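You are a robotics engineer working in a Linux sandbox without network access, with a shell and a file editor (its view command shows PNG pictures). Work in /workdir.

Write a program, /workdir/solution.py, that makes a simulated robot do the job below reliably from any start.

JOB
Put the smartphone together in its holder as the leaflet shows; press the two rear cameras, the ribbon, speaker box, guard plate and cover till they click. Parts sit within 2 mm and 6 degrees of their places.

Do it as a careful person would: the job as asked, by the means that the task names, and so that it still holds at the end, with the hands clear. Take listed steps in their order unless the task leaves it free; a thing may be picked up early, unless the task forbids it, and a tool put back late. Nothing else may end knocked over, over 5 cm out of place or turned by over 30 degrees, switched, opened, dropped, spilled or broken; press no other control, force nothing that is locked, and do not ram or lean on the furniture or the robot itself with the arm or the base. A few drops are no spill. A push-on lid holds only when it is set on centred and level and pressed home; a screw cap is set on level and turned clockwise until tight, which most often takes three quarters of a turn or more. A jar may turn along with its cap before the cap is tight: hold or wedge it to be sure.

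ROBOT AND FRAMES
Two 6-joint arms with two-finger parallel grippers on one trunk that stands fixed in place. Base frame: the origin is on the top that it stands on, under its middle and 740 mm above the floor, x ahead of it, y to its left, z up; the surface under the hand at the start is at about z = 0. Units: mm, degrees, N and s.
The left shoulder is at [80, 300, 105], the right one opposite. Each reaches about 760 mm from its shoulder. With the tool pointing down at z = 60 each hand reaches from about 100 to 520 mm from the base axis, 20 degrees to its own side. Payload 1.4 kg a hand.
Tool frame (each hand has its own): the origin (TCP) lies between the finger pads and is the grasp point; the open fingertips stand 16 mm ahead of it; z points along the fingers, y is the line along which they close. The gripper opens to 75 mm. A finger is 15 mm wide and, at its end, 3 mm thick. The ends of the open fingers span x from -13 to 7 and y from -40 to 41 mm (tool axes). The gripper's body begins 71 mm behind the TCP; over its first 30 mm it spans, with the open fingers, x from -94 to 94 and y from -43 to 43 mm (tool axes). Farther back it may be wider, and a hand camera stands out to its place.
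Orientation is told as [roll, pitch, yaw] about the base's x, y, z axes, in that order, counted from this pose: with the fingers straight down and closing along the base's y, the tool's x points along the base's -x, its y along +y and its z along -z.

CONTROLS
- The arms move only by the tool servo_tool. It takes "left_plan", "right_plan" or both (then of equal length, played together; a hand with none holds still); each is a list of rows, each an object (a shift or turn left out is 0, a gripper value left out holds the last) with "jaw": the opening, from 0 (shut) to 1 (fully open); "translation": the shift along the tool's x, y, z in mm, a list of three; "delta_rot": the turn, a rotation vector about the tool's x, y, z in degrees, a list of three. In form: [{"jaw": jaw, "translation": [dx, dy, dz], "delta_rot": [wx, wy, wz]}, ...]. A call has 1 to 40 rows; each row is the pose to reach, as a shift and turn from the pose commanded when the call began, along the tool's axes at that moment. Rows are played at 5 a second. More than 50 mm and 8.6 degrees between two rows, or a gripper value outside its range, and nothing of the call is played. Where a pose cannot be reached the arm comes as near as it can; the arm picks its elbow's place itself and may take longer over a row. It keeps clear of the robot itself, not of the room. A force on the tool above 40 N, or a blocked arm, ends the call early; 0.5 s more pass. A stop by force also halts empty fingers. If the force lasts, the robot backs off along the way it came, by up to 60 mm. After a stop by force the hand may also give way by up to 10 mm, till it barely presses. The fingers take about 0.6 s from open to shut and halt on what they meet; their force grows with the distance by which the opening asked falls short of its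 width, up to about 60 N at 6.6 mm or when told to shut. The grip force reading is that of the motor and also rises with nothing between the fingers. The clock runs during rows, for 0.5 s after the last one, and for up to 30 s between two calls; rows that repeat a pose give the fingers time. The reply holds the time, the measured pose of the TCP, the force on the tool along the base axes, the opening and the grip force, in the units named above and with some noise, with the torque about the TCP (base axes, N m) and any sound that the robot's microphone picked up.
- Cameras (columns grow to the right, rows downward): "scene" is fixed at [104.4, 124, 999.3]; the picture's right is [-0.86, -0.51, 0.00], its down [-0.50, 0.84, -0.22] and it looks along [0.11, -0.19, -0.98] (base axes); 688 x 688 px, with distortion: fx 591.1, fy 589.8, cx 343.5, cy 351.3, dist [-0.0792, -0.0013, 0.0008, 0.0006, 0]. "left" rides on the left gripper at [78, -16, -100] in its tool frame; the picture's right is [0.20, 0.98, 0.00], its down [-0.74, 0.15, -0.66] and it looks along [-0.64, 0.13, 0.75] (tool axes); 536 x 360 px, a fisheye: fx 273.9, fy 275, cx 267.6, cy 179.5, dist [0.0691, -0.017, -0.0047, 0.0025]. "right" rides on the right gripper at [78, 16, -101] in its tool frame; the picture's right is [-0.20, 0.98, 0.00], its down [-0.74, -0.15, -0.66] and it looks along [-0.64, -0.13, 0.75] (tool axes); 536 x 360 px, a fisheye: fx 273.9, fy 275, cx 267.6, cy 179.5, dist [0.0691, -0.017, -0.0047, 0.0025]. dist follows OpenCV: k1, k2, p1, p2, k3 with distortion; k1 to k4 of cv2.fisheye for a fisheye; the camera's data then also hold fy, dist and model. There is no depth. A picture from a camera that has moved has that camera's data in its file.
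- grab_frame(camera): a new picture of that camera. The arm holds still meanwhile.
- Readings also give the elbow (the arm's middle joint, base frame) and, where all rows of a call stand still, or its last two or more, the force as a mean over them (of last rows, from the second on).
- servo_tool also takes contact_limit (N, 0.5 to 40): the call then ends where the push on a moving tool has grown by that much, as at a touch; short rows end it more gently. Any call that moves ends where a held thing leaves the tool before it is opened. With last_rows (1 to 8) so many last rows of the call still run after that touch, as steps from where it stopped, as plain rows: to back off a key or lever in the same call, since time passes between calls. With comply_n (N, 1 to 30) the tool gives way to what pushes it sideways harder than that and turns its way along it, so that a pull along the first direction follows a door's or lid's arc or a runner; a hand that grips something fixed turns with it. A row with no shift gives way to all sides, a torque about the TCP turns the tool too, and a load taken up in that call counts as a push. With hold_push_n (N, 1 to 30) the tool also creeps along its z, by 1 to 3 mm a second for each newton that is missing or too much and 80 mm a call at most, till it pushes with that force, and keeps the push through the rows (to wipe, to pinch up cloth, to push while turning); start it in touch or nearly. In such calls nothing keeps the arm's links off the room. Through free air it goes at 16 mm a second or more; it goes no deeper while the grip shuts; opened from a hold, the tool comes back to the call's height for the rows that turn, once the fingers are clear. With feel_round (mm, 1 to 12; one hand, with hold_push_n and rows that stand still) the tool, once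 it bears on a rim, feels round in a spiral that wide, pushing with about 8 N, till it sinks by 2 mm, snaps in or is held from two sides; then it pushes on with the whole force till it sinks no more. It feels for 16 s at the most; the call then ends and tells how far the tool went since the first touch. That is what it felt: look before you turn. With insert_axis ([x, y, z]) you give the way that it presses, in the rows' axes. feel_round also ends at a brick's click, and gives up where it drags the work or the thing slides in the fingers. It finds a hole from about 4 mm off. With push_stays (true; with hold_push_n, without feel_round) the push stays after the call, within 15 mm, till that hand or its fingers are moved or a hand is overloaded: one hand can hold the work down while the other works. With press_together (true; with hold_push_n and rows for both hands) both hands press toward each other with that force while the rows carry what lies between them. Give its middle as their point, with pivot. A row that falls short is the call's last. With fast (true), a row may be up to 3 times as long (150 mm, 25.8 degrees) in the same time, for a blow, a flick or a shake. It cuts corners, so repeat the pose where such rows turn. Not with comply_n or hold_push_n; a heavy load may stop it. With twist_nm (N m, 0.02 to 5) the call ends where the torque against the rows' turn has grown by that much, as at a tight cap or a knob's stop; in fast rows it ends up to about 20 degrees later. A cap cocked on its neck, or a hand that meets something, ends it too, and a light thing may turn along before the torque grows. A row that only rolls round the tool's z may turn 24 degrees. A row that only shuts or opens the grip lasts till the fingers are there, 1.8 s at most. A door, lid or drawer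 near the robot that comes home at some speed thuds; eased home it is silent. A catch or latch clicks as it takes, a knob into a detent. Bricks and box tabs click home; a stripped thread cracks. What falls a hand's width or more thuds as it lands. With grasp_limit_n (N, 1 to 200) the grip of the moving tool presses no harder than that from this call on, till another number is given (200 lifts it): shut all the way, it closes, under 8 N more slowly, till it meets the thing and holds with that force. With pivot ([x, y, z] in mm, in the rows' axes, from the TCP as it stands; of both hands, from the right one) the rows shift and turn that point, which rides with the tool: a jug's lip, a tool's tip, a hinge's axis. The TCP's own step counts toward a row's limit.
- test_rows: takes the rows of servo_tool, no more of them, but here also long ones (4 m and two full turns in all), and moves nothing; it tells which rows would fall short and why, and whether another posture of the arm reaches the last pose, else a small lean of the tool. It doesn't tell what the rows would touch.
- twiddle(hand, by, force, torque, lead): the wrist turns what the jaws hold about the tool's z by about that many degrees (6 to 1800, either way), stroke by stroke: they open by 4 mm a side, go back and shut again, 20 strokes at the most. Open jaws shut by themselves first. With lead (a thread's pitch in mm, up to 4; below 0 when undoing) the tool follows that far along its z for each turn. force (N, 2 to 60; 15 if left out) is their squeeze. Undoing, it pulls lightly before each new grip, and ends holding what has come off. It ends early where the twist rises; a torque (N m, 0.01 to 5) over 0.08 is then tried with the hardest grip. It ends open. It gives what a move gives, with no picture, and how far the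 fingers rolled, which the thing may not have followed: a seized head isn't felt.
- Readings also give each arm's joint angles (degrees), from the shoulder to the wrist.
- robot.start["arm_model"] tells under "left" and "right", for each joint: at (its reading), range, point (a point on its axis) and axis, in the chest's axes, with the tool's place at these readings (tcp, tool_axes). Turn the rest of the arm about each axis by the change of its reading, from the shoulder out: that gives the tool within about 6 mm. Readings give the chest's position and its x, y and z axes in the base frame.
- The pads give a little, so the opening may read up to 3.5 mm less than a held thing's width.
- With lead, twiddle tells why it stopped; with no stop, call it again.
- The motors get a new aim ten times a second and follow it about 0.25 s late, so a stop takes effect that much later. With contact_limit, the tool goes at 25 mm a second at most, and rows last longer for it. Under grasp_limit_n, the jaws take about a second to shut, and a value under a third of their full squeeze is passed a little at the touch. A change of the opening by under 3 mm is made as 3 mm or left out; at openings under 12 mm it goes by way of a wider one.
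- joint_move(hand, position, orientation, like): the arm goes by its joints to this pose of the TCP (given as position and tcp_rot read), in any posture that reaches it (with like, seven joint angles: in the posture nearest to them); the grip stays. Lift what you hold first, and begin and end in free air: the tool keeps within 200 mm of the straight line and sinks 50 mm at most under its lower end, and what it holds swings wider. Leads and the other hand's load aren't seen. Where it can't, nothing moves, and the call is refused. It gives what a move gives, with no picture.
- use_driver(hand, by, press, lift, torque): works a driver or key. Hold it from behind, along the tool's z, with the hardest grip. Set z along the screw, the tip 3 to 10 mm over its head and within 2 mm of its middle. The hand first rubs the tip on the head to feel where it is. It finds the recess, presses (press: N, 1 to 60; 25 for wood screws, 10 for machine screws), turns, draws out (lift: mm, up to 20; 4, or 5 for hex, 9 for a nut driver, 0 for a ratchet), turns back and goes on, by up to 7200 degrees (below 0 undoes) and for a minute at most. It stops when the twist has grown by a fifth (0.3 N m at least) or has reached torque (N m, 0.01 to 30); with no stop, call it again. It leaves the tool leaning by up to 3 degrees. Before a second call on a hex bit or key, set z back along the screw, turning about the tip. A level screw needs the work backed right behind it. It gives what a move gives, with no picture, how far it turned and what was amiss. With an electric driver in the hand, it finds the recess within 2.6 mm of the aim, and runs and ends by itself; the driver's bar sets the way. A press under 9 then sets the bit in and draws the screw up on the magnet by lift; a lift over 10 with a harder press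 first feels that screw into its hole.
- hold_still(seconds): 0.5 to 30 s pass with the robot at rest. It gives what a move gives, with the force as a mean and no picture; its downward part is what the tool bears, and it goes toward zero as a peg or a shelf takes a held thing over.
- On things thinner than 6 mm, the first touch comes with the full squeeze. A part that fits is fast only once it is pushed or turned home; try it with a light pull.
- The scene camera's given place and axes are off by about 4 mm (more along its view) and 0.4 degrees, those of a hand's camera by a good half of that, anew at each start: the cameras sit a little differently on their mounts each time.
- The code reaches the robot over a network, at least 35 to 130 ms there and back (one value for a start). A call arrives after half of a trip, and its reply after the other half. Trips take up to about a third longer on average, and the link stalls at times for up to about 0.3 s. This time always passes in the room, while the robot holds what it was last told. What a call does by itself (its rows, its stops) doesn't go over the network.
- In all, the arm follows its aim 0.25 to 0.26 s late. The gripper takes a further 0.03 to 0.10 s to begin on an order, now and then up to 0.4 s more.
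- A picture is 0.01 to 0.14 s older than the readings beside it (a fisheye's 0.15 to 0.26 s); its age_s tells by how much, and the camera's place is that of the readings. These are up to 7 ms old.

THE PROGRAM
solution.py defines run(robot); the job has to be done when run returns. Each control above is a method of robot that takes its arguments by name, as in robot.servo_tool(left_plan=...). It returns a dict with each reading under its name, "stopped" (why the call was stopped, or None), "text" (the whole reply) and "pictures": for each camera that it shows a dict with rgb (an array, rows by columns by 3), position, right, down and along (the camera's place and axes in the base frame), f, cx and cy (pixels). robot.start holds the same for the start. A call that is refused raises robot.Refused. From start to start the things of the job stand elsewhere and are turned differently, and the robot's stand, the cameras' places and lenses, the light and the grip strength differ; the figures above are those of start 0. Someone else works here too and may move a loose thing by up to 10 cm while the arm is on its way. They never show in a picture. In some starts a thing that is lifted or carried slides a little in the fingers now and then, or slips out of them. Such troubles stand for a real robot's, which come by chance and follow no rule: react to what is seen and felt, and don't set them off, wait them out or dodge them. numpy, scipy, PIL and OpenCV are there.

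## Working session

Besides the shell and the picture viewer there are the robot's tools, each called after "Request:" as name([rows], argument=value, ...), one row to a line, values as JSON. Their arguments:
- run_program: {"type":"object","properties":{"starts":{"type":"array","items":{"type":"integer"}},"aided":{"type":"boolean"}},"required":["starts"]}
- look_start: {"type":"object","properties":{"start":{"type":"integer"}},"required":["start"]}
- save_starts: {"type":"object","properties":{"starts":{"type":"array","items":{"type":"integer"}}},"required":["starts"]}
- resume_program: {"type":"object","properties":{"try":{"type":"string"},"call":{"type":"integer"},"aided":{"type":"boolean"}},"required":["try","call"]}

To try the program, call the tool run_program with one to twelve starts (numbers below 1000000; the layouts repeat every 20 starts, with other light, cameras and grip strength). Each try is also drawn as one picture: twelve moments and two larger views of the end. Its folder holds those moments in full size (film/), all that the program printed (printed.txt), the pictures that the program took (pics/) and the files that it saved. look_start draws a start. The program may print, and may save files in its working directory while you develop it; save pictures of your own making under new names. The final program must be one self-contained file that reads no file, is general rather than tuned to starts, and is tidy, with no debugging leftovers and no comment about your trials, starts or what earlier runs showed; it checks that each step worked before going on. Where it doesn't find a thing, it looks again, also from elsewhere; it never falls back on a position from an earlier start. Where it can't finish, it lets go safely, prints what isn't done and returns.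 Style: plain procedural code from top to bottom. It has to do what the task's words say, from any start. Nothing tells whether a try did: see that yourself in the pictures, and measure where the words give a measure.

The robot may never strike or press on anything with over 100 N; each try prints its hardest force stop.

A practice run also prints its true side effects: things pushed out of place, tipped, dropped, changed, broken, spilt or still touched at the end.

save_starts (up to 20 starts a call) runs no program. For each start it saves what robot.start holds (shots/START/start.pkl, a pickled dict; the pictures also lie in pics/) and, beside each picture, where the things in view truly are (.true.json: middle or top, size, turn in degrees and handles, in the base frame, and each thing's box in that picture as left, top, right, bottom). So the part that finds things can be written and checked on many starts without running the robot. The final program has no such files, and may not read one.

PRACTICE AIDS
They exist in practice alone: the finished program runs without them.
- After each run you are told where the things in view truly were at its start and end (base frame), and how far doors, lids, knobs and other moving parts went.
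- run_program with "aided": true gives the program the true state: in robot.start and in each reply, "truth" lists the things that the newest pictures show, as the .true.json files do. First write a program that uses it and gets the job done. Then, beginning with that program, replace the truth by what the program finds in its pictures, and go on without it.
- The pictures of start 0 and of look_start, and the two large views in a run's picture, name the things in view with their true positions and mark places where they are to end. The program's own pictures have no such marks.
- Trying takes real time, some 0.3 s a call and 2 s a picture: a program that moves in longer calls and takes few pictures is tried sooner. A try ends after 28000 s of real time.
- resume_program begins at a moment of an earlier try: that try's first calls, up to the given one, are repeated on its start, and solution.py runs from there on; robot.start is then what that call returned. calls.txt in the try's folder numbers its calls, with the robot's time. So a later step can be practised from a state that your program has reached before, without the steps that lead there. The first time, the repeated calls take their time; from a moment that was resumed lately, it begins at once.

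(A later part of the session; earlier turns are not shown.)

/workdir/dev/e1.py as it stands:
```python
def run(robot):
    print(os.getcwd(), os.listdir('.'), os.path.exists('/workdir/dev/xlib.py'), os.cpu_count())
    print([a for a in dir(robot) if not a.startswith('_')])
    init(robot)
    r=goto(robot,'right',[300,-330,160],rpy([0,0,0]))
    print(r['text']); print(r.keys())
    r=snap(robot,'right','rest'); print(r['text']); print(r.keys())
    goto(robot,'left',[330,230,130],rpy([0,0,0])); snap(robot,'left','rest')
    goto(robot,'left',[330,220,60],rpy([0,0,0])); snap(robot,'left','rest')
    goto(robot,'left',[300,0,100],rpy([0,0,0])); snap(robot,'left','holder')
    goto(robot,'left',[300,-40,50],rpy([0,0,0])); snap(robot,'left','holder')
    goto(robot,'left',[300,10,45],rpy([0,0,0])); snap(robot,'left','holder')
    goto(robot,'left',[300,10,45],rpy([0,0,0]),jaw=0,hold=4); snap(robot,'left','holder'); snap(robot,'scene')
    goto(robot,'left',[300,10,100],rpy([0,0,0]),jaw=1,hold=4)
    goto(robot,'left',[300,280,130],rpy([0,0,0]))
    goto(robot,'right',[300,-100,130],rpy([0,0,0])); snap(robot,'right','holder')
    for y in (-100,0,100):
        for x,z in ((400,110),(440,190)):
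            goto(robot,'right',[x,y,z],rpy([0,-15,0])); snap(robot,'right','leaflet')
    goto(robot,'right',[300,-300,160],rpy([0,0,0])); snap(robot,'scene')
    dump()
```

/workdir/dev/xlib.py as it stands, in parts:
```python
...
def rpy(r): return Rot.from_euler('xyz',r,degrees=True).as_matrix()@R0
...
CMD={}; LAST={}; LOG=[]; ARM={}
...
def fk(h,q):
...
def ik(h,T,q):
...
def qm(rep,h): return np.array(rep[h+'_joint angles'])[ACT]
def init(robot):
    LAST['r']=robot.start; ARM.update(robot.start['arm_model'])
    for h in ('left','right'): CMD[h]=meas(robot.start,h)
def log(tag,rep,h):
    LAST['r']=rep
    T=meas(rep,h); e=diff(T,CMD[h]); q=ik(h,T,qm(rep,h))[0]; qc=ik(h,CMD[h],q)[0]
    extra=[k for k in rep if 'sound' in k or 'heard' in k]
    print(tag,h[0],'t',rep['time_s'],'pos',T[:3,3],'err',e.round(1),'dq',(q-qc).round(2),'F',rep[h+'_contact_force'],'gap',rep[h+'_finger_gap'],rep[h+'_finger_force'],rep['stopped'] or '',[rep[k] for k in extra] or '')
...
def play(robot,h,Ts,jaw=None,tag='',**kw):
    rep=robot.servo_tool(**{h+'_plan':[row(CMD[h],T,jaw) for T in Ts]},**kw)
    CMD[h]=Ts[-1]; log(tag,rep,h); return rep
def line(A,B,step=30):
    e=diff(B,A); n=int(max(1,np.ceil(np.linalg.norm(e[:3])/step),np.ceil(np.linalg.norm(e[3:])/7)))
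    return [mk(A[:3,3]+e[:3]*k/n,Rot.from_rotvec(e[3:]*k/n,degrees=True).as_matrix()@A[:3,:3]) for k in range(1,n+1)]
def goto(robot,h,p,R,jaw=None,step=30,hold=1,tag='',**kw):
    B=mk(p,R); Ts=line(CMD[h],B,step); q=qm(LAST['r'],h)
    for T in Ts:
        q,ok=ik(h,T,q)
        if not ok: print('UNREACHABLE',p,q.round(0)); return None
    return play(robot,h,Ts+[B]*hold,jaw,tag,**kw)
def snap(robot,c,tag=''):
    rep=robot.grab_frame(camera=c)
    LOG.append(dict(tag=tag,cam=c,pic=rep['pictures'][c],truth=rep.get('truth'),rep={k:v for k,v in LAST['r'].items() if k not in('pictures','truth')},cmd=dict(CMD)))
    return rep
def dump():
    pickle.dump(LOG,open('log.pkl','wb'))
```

```bash
cd /workdir/runs/004_start11; python3 - <<'E'
import re,numpy as np
rows={}
for l in open('printed.txt'):
    m=re.match(r'j(\d) (\S+) .*dq \[(.*?)\] F \[(.*?)\]',l)
    if m:
        j=int(m[1]); dq=np.array(m[3].split(),float); rows.setdefault(j,[]).append((float(m[2]),dq))
for j,r in rows.items():
    print('j',j); print(' cmd',' '.join(f'{c:5.2f}' for c,_ in r)); print(' dq ',' '.join(f'{d[j]:5.2f}' for c,d in r)); print(' all at end',r[-1][1])
E
grep -h -o '{"name": "smartphone frame[^}]*}' -r pics | head -1; head -4 printed.txt; ls pics | head -12
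```

```text
j 0
 cmd  0.25  0.50  0.75  1.00  1.25  1.50  1.25  1.00  0.75  0.50  0.25  0.00 -0.25 -0.50 -0.75 -1.00 -1.25 -1.50 -1.00 -0.50  0.00
 dq  -0.13 -0.26 -0.33 -0.30 -0.35 -0.39 -0.14 -0.14  0.06  0.24  0.34  0.36  0.35  0.41  0.25  0.30  0.36  0.39  0.05 -0.28 -0.37
 all at end [-0.37 -0.99  0.28  0.14 -0.27 -0.17]
j 1
 cmd  0.30  0.60  0.90  1.20  1.50  1.80  1.50  1.20  0.90  0.60  0.30  0.00 -0.30 -0.60 -0.90 -1.20 -1.50 -1.80 -1.20 -0.60  0.00
 dq  -1.25 -1.25 -1.13 -1.43 -1.54 -1.58 -1.28 -0.94 -0.61 -0.35 -0.05  0.21  0.54  0.79  1.05  1.29  1.37  1.68  0.99  0.43 -0.18
 all at end [-0.26 -0.18  0.32 -0.   -0.29 -0.16]
j 2
 cmd  0.30  0.60  0.90  1.20  1.50  1.80  1.50  1.20  0.90  0.60  0.30  0.00 -0.30 -0.60 -0.90 -1.20 -1.50 -1.80 -1.20 -0.60  0.00
 dq  -0.09 -0.32 -0.65 -0.34 -0.57 -0.57 -0.37 -0.04  0.34  0.44  0.83  0.65  0.86  0.32  0.53  0.86  0.48  0.95  0.26 -0.29 -0.83
 all at end [-0.2  -0.06 -0.83  0.17 -0.27 -0.2 ]
j 3
 cmd  0.60  1.20  1.80  2.40  3.00  3.60  3.00  2.40  1.80  1.20  0.60  0.00 -0.60 -1.20 -1.80 -2.40 -3.00 -3.60 -2.40 -1.20  0.00
 dq  -0.36 -0.23 -0.58  0.07 -0.55 -0.78 -0.03  0.30  0.83  0.76  0.46  0.57  0.25  0.37  0.62  0.44  0.70  0.57 -0.65 -0.80 -0.32
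 all at end [-0.18 -0.06 -0.2  -0.32 -0.27 -0.18]
j 4
 cmd  0.60  1.20  1.80  2.40  3.00  3.60  3.00  2.40  1.80  1.20  0.60  0.00 -0.60 -1.20 -1.80 -2.40 -3.00 -3.60 -2.40 -1.20  0.00
 dq  -0.37 -0.55 -0.65 -0.62 -0.51 -0.69 -0.16  0.30  0.90  0.65  0.61  0.57  0.68  0.71  0.53  0.57  0.60  0.63 -0.42 -0.49 -0.63
 all at end [-0.15 -0.17  0.28 -0.34 -0.63 -0.14]
j 5
 cmd  0.60  1.20  1.80  2.40  3.00  3.60  3.00  2.40  1.80  1.20  0.60  0.00 -0.60 -1.20 -1.80 -2.40 -3.00 -3.60 -2.40 -1.20  0.00
 dq  -0.75 -0.71 -0.71 -0.65 -0.65 -0.58  0.02  0.58  0.58  0.57  0.55  0.61  0.57  0.59  0.56  0.56  0.61  0.54 -0.62 -0.91 -0.58
 all at end [-0.19 -0.21  0.38 -0.32 -0.56 -0.58]
 r t 1.8 pos [ 304.8 -377.9  158.9] err [ 4.8  2.1 -1.1  0.1 -0.3 -0.5] dq [ 0.47  0.65 -0.52 -0.4  -0.17  0.97] F [5.5, -0.7, 2.0] gap 75.0 0.0  
 l t 3.4 pos [328.7 199.3 128.3] err [-1.3 -0.7 -1.7 -0.4  1.2 -0.6] dq [-0.11  0.75 -0.32  0.6  -0.73 -0.71] F [6.4, -2.5, 2.4] gap 75.0 0.1  
 l t 5.6 pos [296.4   1.7  87.7] err [-3.6  1.7  2.7 -0.8  0.1 -0.6] dq [-0.01 -1.4   1.57 -0.68 -0.63 -0.6 ] F [-5.9, 6.4, -3.0] gap 75.0 0.0  
 l t 7.0 pos [297.8  -0.3  63.3] err [-2.2 -0.3  8.3 -1.1 -0.3 -0.4] dq [ 0.06 -1.49  0.39  0.1  -0.54 -0.34] F [0.3, -0.1, 1.8] gap 75.0 0.0  
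000_left.json
000_left.png
000_right.json
000_right.png
000_scene.json
000_scene.png
009_left.json
009_left.png
014_left.json
014_left.png
019_left.json
019_left.png
```

```bash
cd /workdir; cat > dev/e3.py <<'E'
def run(robot):
    init(robot); rng=np.random.default_rng(0)
    goto(robot,'right',[300,-380,160],rpy([0,0,0]))
    goto(robot,'left',[330,200,130],rpy([0,0,0]))
    R=rpy([0,0,0]); P=np.array([300,0,60.])
    goto(robot,'left',P+[0,0,30],R)
    goto(robot,'left',P,R,hold=3)
    q0=ik('left',CMD['left'],qm(LAST['r'],'left'))[0]
    F=lambda q: fk('left',q)[0]
    S=np.array([1,1,-1,1,1,1.])
    d=np.array([0.36,1.5,0.6,0.55,0.6,0.6])
    for name,back,n in (('appA',0.8,1),('appB',1.5,2),('appC',1.5,5)):
        for t in range(7):
            q=q0+rng.uniform(-.3,.3,6)
            qb=q-S*(d+back); qf=q+S*d
            Ts=[F(qb)]*3+[F(qb+(qf-qb)*k/n) for k in range(1,n+1)]+[F(qf)]*2
            Ts=line(CMD['left'],Ts[0])[:-1]+Ts
            play(robot,'left',Ts,tag=name)
    A=np.array([0.7,2.2,1.3,1.2,1.1,1.1])*S
    for name,n,rep,lo in (('ditA',8,1,0),('ditB',20,1,0.2),('ditC',12,2,0.2),('ditD',34,1,0.3)):
        for t in range(7):
            q=q0+rng.uniform(-.5,.5,6)
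            g=1.4 if rep==1 else 1
            Ts=[F(q+g*A*(-1)**k*(1-(1-lo)*k/n)) for k in range(n) for _ in range(rep)]+[F(q)]
            Ts=line(CMD['left'],Ts[0])[:-1]+Ts
            try: play(robot,'left',Ts,tag=name)
            except robot.Refused as e: print(e)
            if name=='ditB': snap(robot,'left','dither')
    dump()
E
cat dev/xlib.py dev/e3.py > solution.py; cat > /tmp/st.py <<'E'
import re,numpy as np,sys
np.set_printoptions(suppress=True,linewidth=200,precision=2)
rows={}
for l in open(sys.argv[1]):
    m=re.match(r'(\w+) .*err \[(.*?)\] dq \[(.*?)\]',l)
    if m: rows.setdefault(m[1],[]).append(np.r_[np.array(m[3].split(),float),np.array(m[2].split(),float)[:3]])
for k,r in rows.items():
    r=np.array(r); print(k,len(r),'mean',r.mean(0),'std',r.std(0))
E
```

```text
(no output)
```

Request:
run_program(starts=[11])

```text
start 11: the program ran to its end; ended at 195 s after 60 calls; force stops 0; side effects: none; picture: runs/005_start11/film.png
truly, at the start (base frame, mm): ear speaker middle [291.0, 276.0, 13.0], turned -88.0 degrees; selfie camera middle [293.0, 221.0, 13.0], turned -88.0 degrees; coin motor middle [398.0, -371.0, 13.0], turned -107.0 degrees; motherboard middle [378.0, 266.0, 12.0], turned -88.0 degrees; socket board middle [345.0, -256.0, 13.0], turned -107.0 degrees; pouch battery middle [423.0, -291.0, 13.0], turned -107.0 degrees; finger reader middle [295.0, 166.0, 12.0], turned -88.0 degrees; large camera middle [227.0, 258.0, 15.0], turned -88.0 degrees; small camera middle [230.0, 183.0, 14.0], turned -88.0 degrees; link ribbon middle [266.0, -275.0, 10.0], turned -107.0 degrees; speaker box middle [321.0, -332.0, 12.0], turned -107.0 degrees; guard plate middle [378.0, 186.0, 12.0], turned -88.0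 degrees; rear cover middle [436.0, -27.0, 4.0], turned -97.0 degrees; large parts rest middle [347.0, -301.0, 6.0], turned -107.0 degrees; green slim plug middle [395.0, 406.0, 4.0], turned -90.0 degrees; small parts rest middle [308.0, 221.0, 6.0], turned -88.0 degrees
truly, at the end (base frame, mm): ear speaker middle [291.0, 276.0, 13.0], turned -88.0 degrees; selfie camera middle [293.0, 221.0, 13.0], turned -88.0 degrees; coin motor middle [398.0, -371.0, 13.0], turned -107.0 degrees; motherboard middle [378.0, 266.0, 12.0], turned -88.0 degrees; socket board middle [345.0, -256.0, 13.0], turned -107.0 degrees; pouch battery middle [423.0, -291.0, 13.0], turned -107.0 degrees; finger reader middle [295.0, 166.0, 12.0], turned -88.0 degrees; large camera middle [227.0, 258.0, 15.0], turned -88.0 degrees; small camera middle [230.0, 183.0, 14.0], turned -88.0 degrees; link ribbon middle [266.0, -275.0, 10.0], turned -107.0 degrees; speaker box middle [321.0, -332.0, 12.0], turned -107.0 degrees; guard plate middle [378.0, 186.0, 12.0], turned -88.0 degrees; rear cover middle [436.0, -27.0, 4.0], turned -97.0 degrees; smartphone frame middle [293.0, -40.0, 12.0], turned -90.0 degrees; large parts rest middle [347.0, -301.0, 6.0], turned -107.0 degrees; small parts rest middle [308.0, 221.0, 6.0], turned -88.0 degrees
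  0.4  0. ] dq [ 0.08  0.3   0.55 -0.08  0.11  0.13] F [-1.1, 2.3, -1.8] gap 75.0 0.1  
ditB l t 97.9 pos [298.4  -2.2  56.8] err [-0.9  0.7 -3.1  0.4  0.3  0.2] dq [ 0.02  0.27  0.32 -0.12  0.04  0.2 ] F [-0.8, 0.1, -0.4] gap 75.0 0.0  
ditB l t 102.8 pos [297.6   0.9  54.9] err [-1.7  1.1 -2.4  0.3  0.2 -0.1] dq [ 0.09 -0.02  0.62 -0.25  0.05  0.03] F [1.9, -2.5, -0.1] gap 75.0 0.0  
ditC l t 108.4 pos [300.2   0.3  61.5] err [-1.4  0.5 -1.2  0.1  0.2  0.1] dq [ 0.05 -0.07  0.43 -0.12 -0.08  0.14] F [0.6, -0.9, -0.8] gap 75.0 0.1  
ditC l t 114.0 pos [296.5   3.1  56.6] err [-0.4  1.3 -1.9  0.2  0.2  0.1] dq [-0.11  0.1   0.33 -0.08 -0.01  0.04] F [2.5, -2.2, 0.3] gap 75.0 0.0  
ditC l t 119.6 pos [299.5   5.4  60. ] err [-1.4  1.9 -1.4  0.2  0.2  0.1] dq [-0.06 -0.18  0.64 -0.11 -0.01  0.05] F [-1.0, 1.4, -0.5] gap 75.0 0.0  
ditC l t 125.2 pos [297.7   0.5  57.4] err [-0.9  0.9 -2.9  0.4  0.4  0.1] dq [-0.01  0.34  0.21  0.03 -0.03  0.07] F [1.0, -1.1, -0.3] gap 75.0 0.1  
ditC l t 130.8 pos [301.3   2.5  58.4] err [-0.8  1.2 -2.4  0.2  0.3 -0.1] dq [-0.06  0.14  0.39 -0.13 -0.08 -0.15] F [2.1, -1.7, 0.2] gap 75.0 0.1  
ditC l t 136.4 pos [300.7   4.8  53.5] err [-0.4  1.7 -2.2  0.3  0.2  0.2] dq [-0.1   0.09  0.42 -0.11  0.08  0.08] F [0.6, -1.2, -1.0] gap 75.0 0.1  
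ditC l t 142.0 pos [298.1   0.3  56.8] err [-1.   1.3 -2.5  0.4  0.3  0. ] dq [-0.01  0.14  0.4  -0.08  0.03  0.02] F [0.6, -1.1, -1.2] gap 75.0 0.1  
ditD l t 149.6 pos [297.3  -0.5  56.7] err [-1.   0.6 -1.3  0.2  0.1 -0.1] dq [ 0.07  0.02  0.3  -0.07  0.04 -0.02] F [-1.6, 2.7, -1.3] gap 75.0 0.0  
ditD l t 157.2 pos [296.8   2.1  54.6] err [-2.1  1.5 -2.2  0.4  0.3 -0.1] dq [ 0.09 -0.01  0.57 -0.05  0.04 -0.02] F [0.1, 0.2, -0.5] gap 75.0 0.1  
ditD l t 164.8 pos [299.6   0.8  57. ] err [-2.   1.1 -3.2  0.4  0.3 -0.1] dq [ 0.11  0.1   0.64 -0.24  0.02 -0.03] F [-0.8, 1.0, -1.8] gap 75.0 0.1  
ditD l t 172.4 pos [299.1  -0.7  56.8] err [-0.7  0.5 -2.3  0.1  0.1  0.1] dq [ 0.03  0.04  0.48 -0.35  0.02  0.09] F [-0.2, -0.4, -0.4] gap 75.0 0.0  
ditD l t 180.0 pos [295.1   2.5  56.4] err [-0.3  1.1 -2.5  0.3  0.1 -0. ] dq [-0.03  0.1   0.43 -0.28  0.1  -0.05] F [1.3, -0.8, -0.1] gap 75.0 0.1  
ditD l t 187.6 pos [295.5  -0.   57.1] err [-0.2  0.5 -1.9  0.1  0.1  0.1] dq [-0.02  0.08  0.32 -0.24  0.04  0.12] F [3.6, -3.8, 0.2] gap 75.0 0.0  
ditD l t 195.3 pos [300.4  -2.   60.3] err [-1.   0.2 -2.5  0.2  0.2 -0.1] dq [ 0.07  0.19  0.31 -0.2  -0.03  0.01] F [2.0, -1.6, -0.5] gap 75.0 0.1
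```

```bash
cd /workdir; python3 /tmp/st.py runs/005_start11/printed.txt; grep appB runs/005_start11/printed.txt | cut -c1-150
```

```text
appA 7 mean [-0.25 -1.19  0.86 -0.41 -0.52 -0.48 -0.7   1.31  4.31] std [0.1  0.14 0.25 0.16 0.11 0.09 0.72 0.65 0.72]
appB 7 mean [-0.31 -1.24  1.05 -0.5  -0.5  -0.56 -0.67  1.99  3.83] std [0.08 0.18 0.34 0.26 0.11 0.16 0.74 0.64 0.62]
appC 7 mean [-0.33 -1.44  1.31 -0.71 -0.59 -0.5  -0.86  2.    4.03] std [0.06 0.08 0.14 0.13 0.09 0.09 0.56 0.36 0.36]
ditA 7 mean [ 0.11  0.34  0.15  0.04  0.14  0.16 -1.06  0.54 -2.77] std [0.1  0.19 0.27 0.17 0.11 0.07 0.73 0.68 1.06]
ditB 7 mean [ 0.05  0.24  0.27 -0.04  0.04  0.08 -1.04  0.77 -2.59] std [0.06 0.2  0.3  0.14 0.04 0.07 0.5  0.73 0.93]
ditC 7 mean [-0.04  0.08  0.4  -0.09 -0.01  0.04 -0.9   1.26 -2.07] std [0.05 0.15 0.12 0.05 0.05 0.08 0.38 0.43 0.56]
ditD 7 mean [ 0.05  0.07  0.44 -0.2   0.03  0.01 -1.04  0.79 -2.27] std [0.05 0.06 0.12 0.1  0.04 0.06 0.7  0.42 0.54]
appB l t 21.6 pos [297.1   1.8  57. ] err [-0.7  2.2  3.1 -0.7 -0.1 -0.2] dq [-0.29 -1.19  1.12 -0.54 -0.39 -0.45] F [-4.5, 6.6, -2.1] gap 75.0 0.1  
appB l t 23.6 pos [298.9   4.9  54.6] err [-1.5  3.2  3.9 -0.8  0.1 -0.5] dq [-0.34 -1.38  1.28 -0.43 -0.56 -0.87] F [-5.8, 5.9, -1.7] gap 75.0 0.1  
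appB l t 25.6 pos [298.9   2.7  59. ] err [ 0.1  2.3  4.6 -0.9 -0.  -0.3] dq [-0.46 -1.17  0.78 -0.29 -0.59 -0.73] F [-6.7, 7.1, -1.9] gap 75.0 0.1  
appB l t 27.6 pos [298.    0.9  57.9] err [-1.7  2.   3.  -0.7  0.  -0.2] dq [-0.21 -1.2   1.21 -0.52 -0.5  -0.41] F [-5.5, 7.3, -2.4] gap 75.0 0.1  
appB l t 29.6 pos [301.    0.8  55.9] err [ 0.3  1.1  4.7 -0.7 -0.3 -0.3] dq [-0.22 -0.95  0.37 -0.1  -0.28 -0.5 ] F [-5.0, 6.7, -0.9] gap 75.0 0.2  
appB l t 31.6 pos [298.1   1.3  55. ] err [-1.1  1.4  4.  -1.2 -0.2 -0.2] dq [-0.27 -1.57  1.51 -0.97 -0.62 -0.44] F [-4.9, 6.0, -1.0] gap 75.0 0.0  
appB l t 33.5 pos [296.9   0.8  55.8] err [-0.1  1.7  3.5 -1.  -0.1 -0.1] dq [-0.37 -1.21  1.09 -0.67 -0.57 -0.52] F [-3.9, 6.8, -1.6] gap 75.0 0.0  
```

```bash
cd /workdir; cat > dev/e4.py <<'E'
def run(robot):
    init(robot); rng=np.random.default_rng(0)
    def look(h,p,r,tag,jaw=None):
        if goto(robot,h,p,rpy(r),hold=2,jaw=jaw) is not None: snap(robot,h,tag)
    goto(robot,'right',[300,-380,160],rpy([0,0,0]))
    for p,r in (([330,220,130],[0,0,0]),([290,220,90],[0,0,0]),([270,240,50],[0,10,0]),([270,190,50],[0,10,0]),([330,260,50],[0,10,0]),([330,190,50],[0,10,0]),([410,260,50],[0,10,0]),([410,190,50],[0,10,0]),([378,186,48],[0,0,0]),([378,266,48],[0,0,0]),([370,240,48],[0,0,70]),([370,200,48],[0,0,-70]),([290,200,48],[0,0,-90]),([290,250,48],[0,0,90]),([230,230,48],[0,0,90]),([230,200,48],[0,0,-90]),([220,220,48],[0,0,0])):
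        look('left',p,r,'small')
    goto(robot,'left',[300,100,90],rpy([0,0,0]))
    for p,r in (([340,40,100],[0,0,0]),([340,-40,90],[0,0,0]),([340,-40,50],[0,8,0]),([340,10,50],[0,8,0]),([340,-85,50],[0,8,0]),([300,10,45],[0,0,0]),([270,10,45],[0,0,0]),([300,-90,45],[0,0,0]),([300,-90,45],[0,0,-45]),([300,-120,45],[0,0,-90]),([290,-60,45],[0,8,-90]),([290,-20,45],[0,8,-90]),([290,20,45],[0,0,-90]),([270,-20,45],[0,0,-135]),([250,0,45],[0,0,-160]),([300,-20,45],[0,0,-45]),([320,30,45],[0,0,45]),([300,50,45],[0,0,70]),([340,10,45],[15,10,0]),([340,10,45],[-15,10,0])):
        look('left',p,r,'holder')
    goto(robot,'left',[300,100,100],rpy([0,0,0]))
    for p,r in (([400,40,100],[0,-25,0]),([440,60,140],[0,-35,0]),([440,0,140],[0,-35,0]),([440,60,200],[0,-45,0]),([440,0,200],[0,-45,0]),([450,60,260],[0,-55,0]),([450,0,260],[0,-55,0])):
        look('left',p,r,'leaflet')
    goto(robot,'left',[330,100,130],rpy([0,-15,0]))
    goto(robot,'left',[300,330,130],rpy([0,0,0]))
    for p,r in (([370,-310,130],[0,0,0]),([310,-290,50],[0,10,0]),([266,-275,48],[0,0,-17]),([370,-260,50],[0,10,0]),([360,-340,50],[0,10,0]),([345,-256,48],[0,0,-17]),([321,-332,48],[0,0,-17]),([398,-371,48],[0,0,-17]),([430,-371,48],[0,8,-17]),([450,-300,50],[0,8,-17]),([423,-291,48],[0,0,-17]),([400,-280,48],[0,0,70]),([340,-230,48],[0,0,70]),([266,-240,48],[0,0,70]),([266,-290,48],[0,0,0]),([266,-310,48],[0,0,-100]),([330,-350,48],[0,0,-100]),([400,-370,48],[0,0,-90]),([330,-270,70],[0,0,0])):
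        look('right',p,r,'large')
    for p,r in (([340,-120,100],[0,0,0]),([340,-90,50],[0,8,0]),([340,-40,50],[0,8,0]),([300,-90,45],[0,0,0]),([290,-60,45],[0,8,90]),([290,0,45],[0,8,90]),([290,40,45],[0,0,90]),([250,-60,45],[0,0,150]),([290,-100,45],[0,0,90]),([310,-110,45],[0,0,-45]),([300,-130,45],[0,0,-75]),([400,-80,70],[0,0,0]),([430,-60,50],[0,0,0]),([430,-100,50],[0,0,30])):
        look('right',p,r,'holder')
    goto(robot,'right',[380,-100,100],rpy([0,-10,0]))
    for y in (-60,-120,-180):
      for p,r in (([440,y,140],[0,-35,0]),([440,y,200],[0,-45,0]),([450,y,260],[0,-55,0])):
        look('right',p,r,'leaflet')
    dump()
E
cat dev/xlib.py dev/e4.py > solution.py
```

```text
(no output)
```

Request:
run_program(starts=[11], aided=true)

```text
start 11: the program ran to its end; ended at 187 s after 164 calls; force stops 0; side effects: none; picture: runs/006_start11/film.png
truly, at the start (base frame, mm): ear speaker middle [291.0, 276.0, 13.0], turned -88.0 degrees; selfie camera middle [293.0, 221.0, 13.0], turned -88.0 degrees; coin motor middle [398.0, -371.0, 13.0], turned -107.0 degrees; motherboard middle [378.0, 266.0, 12.0], turned -88.0 degrees; socket board middle [345.0, -256.0, 13.0], turned -107.0 degrees; pouch battery middle [423.0, -291.0, 13.0], turned -107.0 degrees; finger reader middle [295.0, 166.0, 12.0], turned -88.0 degrees; large camera middle [227.0, 258.0, 15.0], turned -88.0 degrees; small camera middle [230.0, 183.0, 14.0], turned -88.0 degrees; link ribbon middle [266.0, -275.0, 10.0], turned -107.0 degrees; speaker box middle [321.0, -332.0, 12.0], turned -107.0 degrees; guard plate middle [378.0, 186.0, 12.0], turned -88.0 degrees; rear cover middle [436.0, -27.0, 4.0], turned -97.0 degrees; large parts rest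 middle [347.0, -301.0, 6.0], turned -107.0 degrees; green slim plug middle [395.0, 406.0, 4.0], turned -90.0 degrees; small parts rest middle [308.0, 221.0, 6.0], turned -88.0 degrees
truly, at the end (base frame, mm): ear speaker middle [291.0, 276.0, 13.0], turned -88.0 degrees; selfie camera middle [293.0, 221.0, 13.0], turned -88.0 degrees; coin motor middle [398.0, -371.0, 13.0], turned -107.0 degrees; motherboard middle [378.0, 266.0, 12.0], turned -88.0 degrees; socket board middle [345.0, -256.0, 13.0], turned -107.0 degrees; pouch battery middle [423.0, -291.0, 13.0], turned -107.0 degrees; finger reader middle [295.0, 166.0, 12.0], turned -88.0 degrees; large camera middle [227.0, 258.0, 15.0], turned -88.0 degrees; small camera middle [230.0, 183.0, 14.0], turned -88.0 degrees; link ribbon middle [266.0, -275.0, 10.0], turned -107.0 degrees; speaker box middle [321.0, -332.0, 12.0], turned -107.0 degrees; guard plate middle [378.0, 186.0, 12.0], turned -88.0 degrees; rear cover middle [436.0, -27.0, 4.0], turned -97.0 degrees; green dock lead middle [290.0, 425.0, 2.0]; small parts rest middle [308.0, 221.0, 6.0], turned -88.0 degrees; yellow dock lead middle [290.0, 514.0, 2.0]
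 -3.  -1.1  0.2 -0.5] dq [ 0.05  1.29 -0.74  0.45  0.39  0.56] F [3.6, 5.0, 0.6] gap 75.0 0.1  
 r t 155.4 pos [ 288.7 -100.4   47. ] err [-1.3 -0.4  2.   0.1 -0.5  1. ] dq [ 0.36 -0.85  0.61 -0.18  0.29 -0.65] F [-5.1, -4.5, -0.5] gap 75.0 0.0  
 r t 160.4 pos [ 310.1 -110.1   40.8] err [ 0.1 -0.1 -4.2 -0.9  1.   1. ] dq [ 0.15  1.56 -0.95  0.67  0.27 -0.85] F [5.5, 3.9, 0.8] gap 75.0 0.1  
 r t 162.5 pos [ 299.3 -130.1   42.6] err [-0.7 -0.1 -2.4 -0.8  0.9  0.9] dq [ 0.18  1.19 -0.83  0.81  0.28 -0.71] F [5.2, 3.7, 0.9] gap 75.0 0.1  
 r t 165.8 pos [399.3 -81.   74.2] err [-0.7 -1.   4.2  0.2 -1.  -1. ] dq [-0.02 -1.55  1.46 -0.87  0.34  0.97] F [-9.0, -5.5, -2.3] gap 75.0 0.1  
 r t 167.2 pos [431.7 -60.9  55. ] err [ 1.7 -0.9  5.   0.2 -1.  -0.7] dq [-0.13 -1.08  0.66 -0.54  0.34  0.56] F [-10.1, -7.0, -3.2] gap 75.0 0.0  
 r t 169.3 pos [427.7 -98.7  39.9] err [ -2.3   1.3 -10.1  -1.1   1.3  -0.3] dq [ 0.36  1.82 -0.62  0.49  0.32  0.67] F [10.3, 7.8, 1.1] gap 75.0 0.1  
 r t 171.2 pos [ 380.7 -101.4   96.6] err [ 0.7 -1.4 -3.4 -0.2  1.3  0.5] dq [-0.42  1.21 -0.93  0.87 -0.61 -0.82] F [6.7, 2.7, 3.0] gap 75.0 0.1  
 r t 173.0 pos [438.6 -60.7 130.5] err [-1.4 -0.7 -9.5 -0.7  2.1  0.5] dq [-0.3   1.44 -0.56  1.1  -0.98 -0.35] F [4.5, 2.2, 0.1] gap 75.0 0.0  
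 r t 174.5 pos [438.1 -62.3 190.6] err [-1.9 -2.3 -9.4 -0.1  1.8 -0.2] dq [-0.45  0.47  0.66  0.58 -0.95  0.49] F [1.3, -0.2, -0.8] gap 75.0 0.1  
 r t 176.2 pos [450.6 -60.5 244.5] err [  0.6  -0.5 -15.5  -0.8   2.5   0.1] dq [-0.5   1.3   0.38  0.94 -1.1   0.41] F [0.4, -1.1, -4.2] gap 75.0 0.1  
 r t 178.3 pos [ 439.9 -118.2  146.2] err [-0.1  1.8  6.2  0.1 -0.8 -0.4] dq [ 0.46 -0.35 -0.7   0.5   0.75  0.62] F [-0.3, 2.0, 2.6] gap 75.0 0.2  
 r t 179.8 pos [ 437.7 -120.6  189. ] err [ -2.3  -0.6 -11.   -0.2   1.9  -0.3] dq [-0.17  0.79  0.63  0.55 -0.54  0.66] F [1.1, -0.3, -2.1] gap 75.0 0.1  
 r t 181.4 pos [ 449.2 -120.2  243.8] err [ -0.8  -0.2 -16.2  -0.7   2.4  -0.3] dq [-0.17  1.08  0.99  0.62 -0.4   0.7 ] F [0.6, -1.6, -2.8] gap 75.0 0.0  
 r t 183.5 pos [ 440.7 -180.2  147.6] err [ 0.7 -0.2  7.6  0.1 -1.1 -0.5] dq [ 0.17 -0.71 -0.52  0.25  0.66  0.42] F [0.5, 1.1, 2.7] gap 75.0 0.1  
 r t 184.9 pos [ 437.4 -182.   191.3] err [-2.6 -2.  -8.7  0.1  1.9 -0.1] dq [-0.5   0.57  0.43  0.8  -0.83  0.26] F [0.8, -1.2, -1.8] gap 75.0 0.0  
 r t 186.6 pos [ 448.5 -180.5  245.5] err [ -1.5  -0.5 -14.5  -0.3   2.7  -0.2] dq [-0.25  1.11  0.52  1.17 -0.53  0.61] F [0.6, -1.9, -3.2] gap 75.0 0.0
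```

```bash
cd /workdir; cat > dev/cam.py <<'E'
import numpy as np, cv2, pickle
from scipy.spatial.transform import Rotation as Rot
np.set_printoptions(suppress=True,linewidth=200,precision=3)
K=dict(f=273.9,fy=275.0,cx=267.6,cy=179.5,dist=np.array([0.0691,-0.017,-0.0047,0.0025]))
def mk(p,R):
    T=np.eye(4); T[:3,:3]=R; T[:3,3]=p; return T
def campose(pic): return mk(pic['position'],Rot.from_matrix(np.array([pic['right'],pic['down'],pic['along']]).T).as_matrix())
def projc(X,k=K):
    r=np.hypot(X[...,0],X[...,1])+1e-12; t=np.arctan2(r,X[...,2]); d=k['dist']; t2=t*t
    td=t*(1+t2*(d[0]+t2*(d[1]+t2*(d[2]+t2*d[3]))))
    return np.stack([k['f']*td*X[...,0]/r+k['cx'],k['fy']*td*X[...,1]/r+k['cy']],-1)
def proj(T,P,k=K): return projc((P-T[:3,3])@T[:3,:3],k)
def rays(uv,k=K):
    x=(uv[...,0]-k['cx'])/k['f']; y=(uv[...,1]-k['cy'])/k['fy']; td=np.hypot(x,y)+1e-12; t=td.copy(); d=k['dist']
    for _ in range(12):
        t2=t*t; t=td/(1+t2*(d[0]+t2*(d[1]+t2*(d[2]+t2*d[3]))))
    s=np.sin(t)/td
    return np.stack([x*s,y*s,np.cos(t)],-1)
def ortho(img,T,O,xr,yr,z,res,interp=cv2.INTER_CUBIC):
    """picture of plane z of frame O: columns along +x, rows along -y"""
    xs=np.arange(xr[0],xr[1],res)+res/2; ys=np.arange(yr[1],yr[0],-res)-res/2
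    X,Y=np.meshgrid(xs,ys); P=np.stack([X,Y,np.full_like(X,z)],-1)@O[:3,:3].T+O[:3,3]
    uv=proj(T,P).astype(np.float32)
    return cv2.remap(img,uv[...,0],uv[...,1],interp),P,uv
def planar(x,y,yaw,z=0): return mk([x,y,z],Rot.from_euler('z',yaw,degrees=True).as_matrix())
E
cat > dev/sfm.py <<'E'
import sys; sys.path.insert(0,'/workdir/dev')
from cam import *
from scipy.optimize import least_squares
from scipy.sparse import lil_matrix
L=pickle.load(open('runs/006_start11/log.pkl','rb'))
masks={}
for c in ('left','right'):
    g=np.array([l['pic']['rgb'].max(2) for l in L if l['cam']==c]); m=(np.percentile(g,90,axis=0)<115).astype(np.uint8)
    masks[c]=1-cv2.dilate(m,np.ones((7,7),np.uint8))
sift=cv2.SIFT_create(contrastThreshold=0.012)
F=[]
for l in L:
    T=campose(l['pic']); img=cv2.cvtColor(l['pic']['rgb'],cv2.COLOR_RGB2GRAY)
    if l['tag']=='leaflet':
        kp,de=sift.detectAndCompute(img,masks[l['cam']]); F.append((np.array([k.pt for k in kp]),de,None)); continue
    c=T[:3,3]+T[:3,2]*80
    o,P,uv=ortho(img,T,np.eye(4),(c[0]-200,c[0]+200),(c[1]-200,c[1]+200),8,0.5)
    m=cv2.remap(masks[l['cam']],uv[...,0],uv[...,1],cv2.INTER_NEAREST); m=cv2.erode(m,np.ones((7,7),np.uint8))
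    m[np.linalg.norm(P-T[:3,3],axis=-1)>2.0*T[2,3]]=0
    kp,de=sift.detectAndCompute(o,m); pt=np.array([k.pt for k in kp])-0.25
    W=np.stack([c[0]-200+(pt[:,0]+.5)*.5,c[1]+200-(pt[:,1]+.5)*.5,np.full(len(pt),8.)],-1)
    F.append((proj(T,W),de,W))
par={}
def find(a):
    while par.setdefault(a,a)!=a: a=par[a]
    return a
bf=cv2.BFMatcher()
idx=[i for i,l in enumerate(L) if l['tag']!='leaflet']
for i in idx:
    for j in idx:
        if j<=i or np.linalg.norm(F[i][2].mean(0)-F[j][2].mean(0))>220: continue
        ms=[a for a,b in bf.knnMatch(F[i][1],F[j][1],k=2) if a.distance<0.75*b.distance and np.linalg.norm(F[i][2][a.queryIdx]-F[j][2][a.trainIdx])<35]
        if len(ms)<10: continue
        a=np.array([m.queryIdx for m in ms]); b=np.array([m.trainIdx for m in ms])
        H,inl=cv2.findHomography(F[i][2][a,:2],F[j][2][b,:2],cv2.RANSAC,3.0)
        if H is None: continue
        for x,y in zip(a[inl[:,0]>0],b[inl[:,0]>0]): par[find((i,x))]=find((j,y))
tr={}
for a in list(par): tr.setdefault(find(a),[]).append(a)
tr=[t for t in tr.values() if len(t)>=3 and len({a[0] for a in t})==len(t)]
print(len(tr),sum(map(len,tr)))
ci=np.array([a[0] for t in tr for a in t]); pi=np.array([k for k,t in enumerate(tr) for a in t]); uv=np.array([F[a[0]][0][a[1]] for t in tr for a in t])
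X0=np.array([np.mean([F[a[0]][2][a[1]] for a in t],0) for t in tr])
T0=np.array([campose(l['pic']) for l in L]); n=len(L)
def poses(x):
    d=x[:6*n].reshape(n,6); return Rot.from_rotvec(d[:,3:]*np.pi/180).as_matrix()@T0[:,:3,:3],T0[:,:3,3]+d[:,:3]
def res(x):
    R,p=poses(x); X=x[6*n:].reshape(-1,3)
    e=projc(np.einsum('nij,ni->nj',R[ci],X[pi]-p[ci]))-uv
    return np.r_[e.ravel(),(x[:6*n].reshape(n,6)/[30,30,30,15,15,15]).ravel(),(X[:,2]-8)/60]
S=lil_matrix((2*len(ci)+6*n+len(tr),6*n+3*len(tr)))
for k in range(len(ci)):
    S[2*k:2*k+2,6*ci[k]:6*ci[k]+6]=1; S[2*k:2*k+2,6*n+3*pi[k]:6*n+3*pi[k]+3]=1
for k in range(6*n): S[2*len(ci)+k,k]=1
for k in range(len(tr)): S[2*len(ci)+6*n+k,6*n+3*k+2]=1
from scipy.optimize._numdiff import approx_derivative, group_columns
from scipy.sparse import diags, csr_matrix
from scipy.sparse.linalg import spsolve
S=csr_matrix(S); g=group_columns(S)
x=np.r_[np.zeros(6*n),X0.ravel()]
for it in range(25):
    r=res(x); J=approx_derivative(res,x,sparsity=(S,g),abs_step=1e-4,method='2-point')
    e=np.linalg.norm(r[:2*len(ci)].reshape(-1,2),axis=1); s=max(0.4,6*0.7**it)
    w=np.r_[np.repeat(1/(1+(e/s)**2),2),np.ones(len(r)-2*len(ci))]
    A=J.T@diags(w)@J; x=x-spsolve((A+1e-6*diags(np.ones(len(x)))).tocsc(),J.T@(w*r))
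print('median err',np.median(e))
R,p=poses(x)
for i in idx: print(i,L[i]['cam'],L[i]['tag'],(ci==i).sum(),np.median(e[ci==i]).round(2) if (ci==i).any() else '',x[6*i:6*i+6].round(1))
pickle.dump(dict(T=[mk(p[i],R[i]) for i in range(n)],X=x[6*n:].reshape(-1,3),masks=masks,cnt=[(ci==i).sum() for i in range(n)]),open('dev/sfm.pkl','wb'))
E
time python3 dev/sfm.py
```

```text
940 4458
median err 0.2310956348927521
0 left small 103 0.33 [-2.1  2.1  1.5 -0.1 -0.2 -0.8]
1 left small 81 0.26 [-2.5  2.2  0.9 -0.1 -0.3 -0.7]
2 left small 52 0.26 [-1.2  1.   0.6 -0.2 -0.6 -0.9]
3 left small 61 0.21 [-0.3  2.5  0.1 -0.2 -0.7 -0.8]
4 left small 48 0.14 [-1.6  1.2  0.6 -0.4 -0.8 -0.8]
5 left small 56 0.22 [-1.   2.2 -0.1 -0.2 -0.8 -0.8]
6 left small 62 0.22 [-1.2  1.3  0.7 -0.3 -0.7 -0.7]
7 left small 57 0.22 [ 0.2  3.   0.5 -0.3 -0.4 -0.9]
8 left small 88 0.26 [-1.6  2.8  1.3 -0.1 -0.  -0.7]
9 left small 49 0.2 [-1.9  1.4  1.5 -0.1 -0.  -0.8]
10 left small 39 0.18 [-5.3 -1.3  2.2 -0.2  0.1 -1.2]
11 left small 42 0.26 [-0.1  0.8 -0.1 -0.1 -0.6 -0.6]
12 left small 56 0.15 [ 2.  -1.6  1.4  0.2 -0.1 -0.4]
13 left small 56 0.17 [-6.6 -2.9  2.5 -0.2 -0.6 -1.2]
14 left small 41 0.15 [-4.8 -1.8  1.9 -0.  -0.5 -0.8]
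15 left small 37 0.21 [ 1.8 -2.1  1.   0.1 -0.2 -0.4]
16 left small 13 0.2 [-0.3  2.1  2.2  0.1 -0.1 -1.5]
17 left holder 133 0.38 [-1.1  0.9 -1.5  0.3 -0.6 -0.5]
18 left holder 137 0.35 [ 1.   1.9 -1.9  0.2 -0.7 -0.6]
19 left holder 116 0.32 [-0.5  1.4 -1.2  0.2 -0.1 -0.6]
20 left holder 58 0.46 [ 0.3  1.9 -1.3  0.3  0.1 -0.6]
21 left holder 146 0.29 [ 1.6  2.1 -3.3  0.4 -0.5 -0.5]
22 left holder 93 0.35 [ 4.1 -2.8 -2.6  0.3  0.  -0.2]
23 left holder 81 0.4 [ 2.5 -2.2 -0.7  0.4 -0.4 -0.8]
24 left holder 66 0.31 [ 3.9 -2.9 -2.   0.4  0.1 -0.2]
25 left holder 90 0.47 [ 3.6 -4.5 -1.   0.6  0.2 -0.3]
26 left holder 86 0.41 [ 2.1  0.  -1.3  0.3 -0.3 -0.9]
27 left holder 80 0.24 [-2.3 -2.3 -2.   1.2  0.4 -0.7]
28 left holder 113 0.24 [-5.3 -1.7 -1.   0.4 -0.4 -1. ]
29 left holder 134 0.31 [-0.8  1.  -1.9  0.4 -0.6 -0.5]
37 right large 76 0.23 [-2.8  1.2 -1.4  0.6  0.3 -0.6]
38 right large 72 0.2 [ 1.1  0.9 -0.1  0.3  0.4 -0.7]
39 right large 48 0.18 [ 0.5  1.   0.   0.5  0.6 -0.4]
40 right large 74 0.15 [ 0.   0.9 -0.7  0.2 -0.1 -0.8]
41 right large 72 0.14 [ 0.7  3.  -1.   0.5  0.2 -0.8]
42 right large 82 0.23 [-0.7  1.2 -0.5  0.3  0.6 -0.3]
43 right large 69 0.13 [ 0.5  4.  -0.8  0.5  0.5 -0.7]
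44 right large 38 0.15 [-1.7  5.7 -1.7  0.3 -0.4 -0.5]
45 right large 37 0.17 [ 0.4  1.2 -1.9  1.  -0.2 -0.6]
46 right large 37 0.17 [-1.5  3.4 -0.1  0.4 -0.1 -0.4]
47 right large 45 0.17 [-1.3  2.2  0.2  0.8  0.8 -0.5]
48 right large 44 0.14 [-1.1 -4.4 -2.3  0.4  0.9 -1.2]
49 right large 88 0.15 [ 0.5 -4.9 -1.   0.1  0.9 -0.6]
50 right large 49 0.19 [ 1.2 -6.1 -1.2  0.2  0.8 -0.5]
51 right large 50 0.24 [ 0.   0.8 -0.4  0.6  0.5 -0. ]
52 right large 47 0.13 [ 6.6  5.1 -1.6  0.4  0.3 -0.1]
53 right large 19 0.12 [ 7.   6.4 -1.6  0.3  0.4 -0.5]
54 right large 22 0.12 [ 6.4  4.1 -0.9  0.8  0.4 -1. ]
55 right large 84 0.2 [ 0.4  1.  -1.3  0.5  0.3 -1. ]
56 right holder 158 0.22 [-1.8 -1.3 -0.6  0.1  0.4 -0.4]
57 right holder 151 0.24 [-0.7 -1.1 -0.5 -0.3  0.2 -0.5]
58 right holder 107 0.27 [-0.7 -0.6 -0.6 -0.2  0.3 -0.3]
59 right holder 108 0.29 [-3.1 -0.7 -0.9 -0.3  0.5 -0.2]
60 right holder 77 0.28 [ 1.2 -7.6 -0.9 -0.1  0.1 -0.8]
61 right holder 85 0.24 [ 1.7 -7.4 -1.7 -0.1  0.  -0.5]
62 right holder 105 0.27 [ 1.4 -9.9 -0.5 -0.7  0.3 -0.4]
63 right holder 62 0.25 [ 7.  -6.4 -0.9 -1.2  0.5 -0.7]
64 right holder 48 0.28 [ 1.3 -6.7 -0.2 -0.4  0.4 -0.1]
65 right holder 61 0.31 [ 0.5  4.5 -2.1 -0.8  1.  -0.1]
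66 right holder 53 0.26 [ 3.1  4.8 -2.6 -0.6  0.8 -0.1]
67 right holder 70 0.16 [-1.9  0.2 -1.  -0.1  0.4 -0.9]
68 right holder 21 0.25 [-2.2 -0.3 -1.7 -0.3  0.1 -0.7]
69 right holder 25 0.45 [-4.9 -0.2 -0.7 -0.4  0.5 -0.9]
real	0m23.615s
user	0m31.414s
sys	0m1.109s
```

```bash
cd /workdir; cat > dev/orth.py <<'E'
import sys; sys.path.insert(0,'/workdir/dev')
from cam import *
L=pickle.load(open('/workdir/runs/006_start11/log.pkl','rb')); S=pickle.load(open('/workdir/dev/sfm.pkl','rb'))
def stack(O,xr,yr,z,res,idx=None,power=6,Ts=None):
    acc=0;wt=0
    for i,l in enumerate(L):
        if l['tag']=='leaflet' or S['cnt'][i]<30 or (idx is not None and i not in idx): continue
        T=(Ts or S['T'])[i]
        o,P,uv=ortho(l['pic']['rgb'],T,O,xr,yr,z,res)
        m=cv2.remap(S['masks'][l['cam']].astype(np.float32),uv[...,0],uv[...,1],cv2.INTER_LINEAR)
        d=T[:3,3]-P; r=np.linalg.norm(d,axis=-1); w=m*((d[...,2]/r)*130/r)**power
        acc=acc+o*w[...,None]; wt=wt+w
    return (acc/(wt[...,None]+1e-12))
def grid(o,xr,yr,res,step=10):
    o=np.clip(o,0,255).astype(np.uint8).copy()
    for x in np.arange(np.ceil(xr[0]/step)*step,xr[1],step):
        c=int((x-xr[0])/res); cv2.line(o,(c,0),(c,8),(255,255,0),1); cv2.putText(o,f'{x:g}',(c-8,20),0,0.4,(255,255,0),1)
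        for y in np.arange(np.ceil(yr[0]/step)*step,yr[1],step): cv2.circle(o,(c,int((yr[1]-y)/res)),1,(0,255,0),-1)
    for y in np.arange(np.ceil(yr[0]/step)*step,yr[1],step):
        c=int((yr[1]-y)/res); cv2.line(o,(0,c),(8,c),(255,255,0),1); cv2.putText(o,f'{y:g}',(10,c+4),0,0.4,(255,255,0),1)
    return o
def save(o,f='/tmp/v.png'): cv2.imwrite(f,np.clip(o,0,255).astype(np.uint8)[...,::-1])
if __name__=='__main__':
    X=S['X']; O=planar(293,-40,-90); Y=(X-O[:3,3])@O[:3,:3]
    for nm,m in (('phone',(abs(Y[:,0])<70)&(abs(Y[:,1])<32)),('holder',(abs(Y[:,0])<90)&(abs(Y[:,1])<50)&((abs(Y[:,0])>78)|(abs(Y[:,1])>38))),('mat',(abs(Y[:,0])<115)&(abs(Y[:,1])<75)&((abs(Y[:,0])>98)|(abs(Y[:,1])>58)))):
        print(nm,np.sort(Y[m,2]).round(1)[::3])
    xr,yr=(-120,120),(-80,80)
    save(grid(1.4*stack(O,xr,yr,11,0.125),xr,yr,0.125))
E
python3 dev/orth.py; python3 - <<'E'
import pickle
L=pickle.load(open('/workdir/runs/006_start11/log.pkl','rb'))
print({t['name']:t for l in L for t in l['truth'] if 'phone' in t['name'] or 'hold' in t['name']})
E
```

```text
phone [ 1.5  5.8  6.9  7.3  7.6  7.8  8.   8.2  8.3  8.4  8.5  8.6  8.6  8.7  8.7  8.7  8.8  8.8  8.8  8.9  8.9  8.9  9.   9.   9.   9.   9.1  9.2  9.2  9.2  9.2  9.3  9.3  9.3  9.3  9.3  9.4  9.4  9.4
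  9.4  9.5  9.5  9.5  9.5  9.6  9.6  9.6  9.7  9.7  9.8  9.8  9.9  9.9  9.9 10.  10.  10.1 10.1 10.2 10.2 10.3 10.3 10.4 10.4 10.4 10.6 10.6 10.8 10.8 10.9 11.  11.1 11.3 11.3 11.6 11.6 11.8 11.9
 11.9 12.  12.  12.1 12.1 12.1 12.2 12.3 12.4 12.6 13.  20.7]
holder [-14.8  -2.7  -0.3   3.3   4.7   5.2   5.3   5.5   6.    6.2   6.4   6.4   6.5   6.7   7.1   7.3   7.4   7.5   7.6   7.6   7.7   8.1   8.2   8.9]
mat [-3.2 -2.2 -1.7 -1.3 -1.1 -0.9 -0.9 -0.6 -0.4  0.1  0.2  1.1  6.4]
{'smartphone frame': {'name': 'smartphone frame', 'centre': [293.0, -40.0, 12.0], 'size': [144.0, 66.0, 6.0], 'yaw': -90.0, 'tilt': 0, 'foot_top_z': [9.0, 15.0]}, 'smartphone leaflet': {'name': 'smartphone leaflet', 'centre': [611.0, 26.0, 133.0], 'size': [420.0, 193.0, 265.0], 'yaw': -86.0, 'tilt': 0, 'foot_top_z': [0.0, 265.0]}}
```

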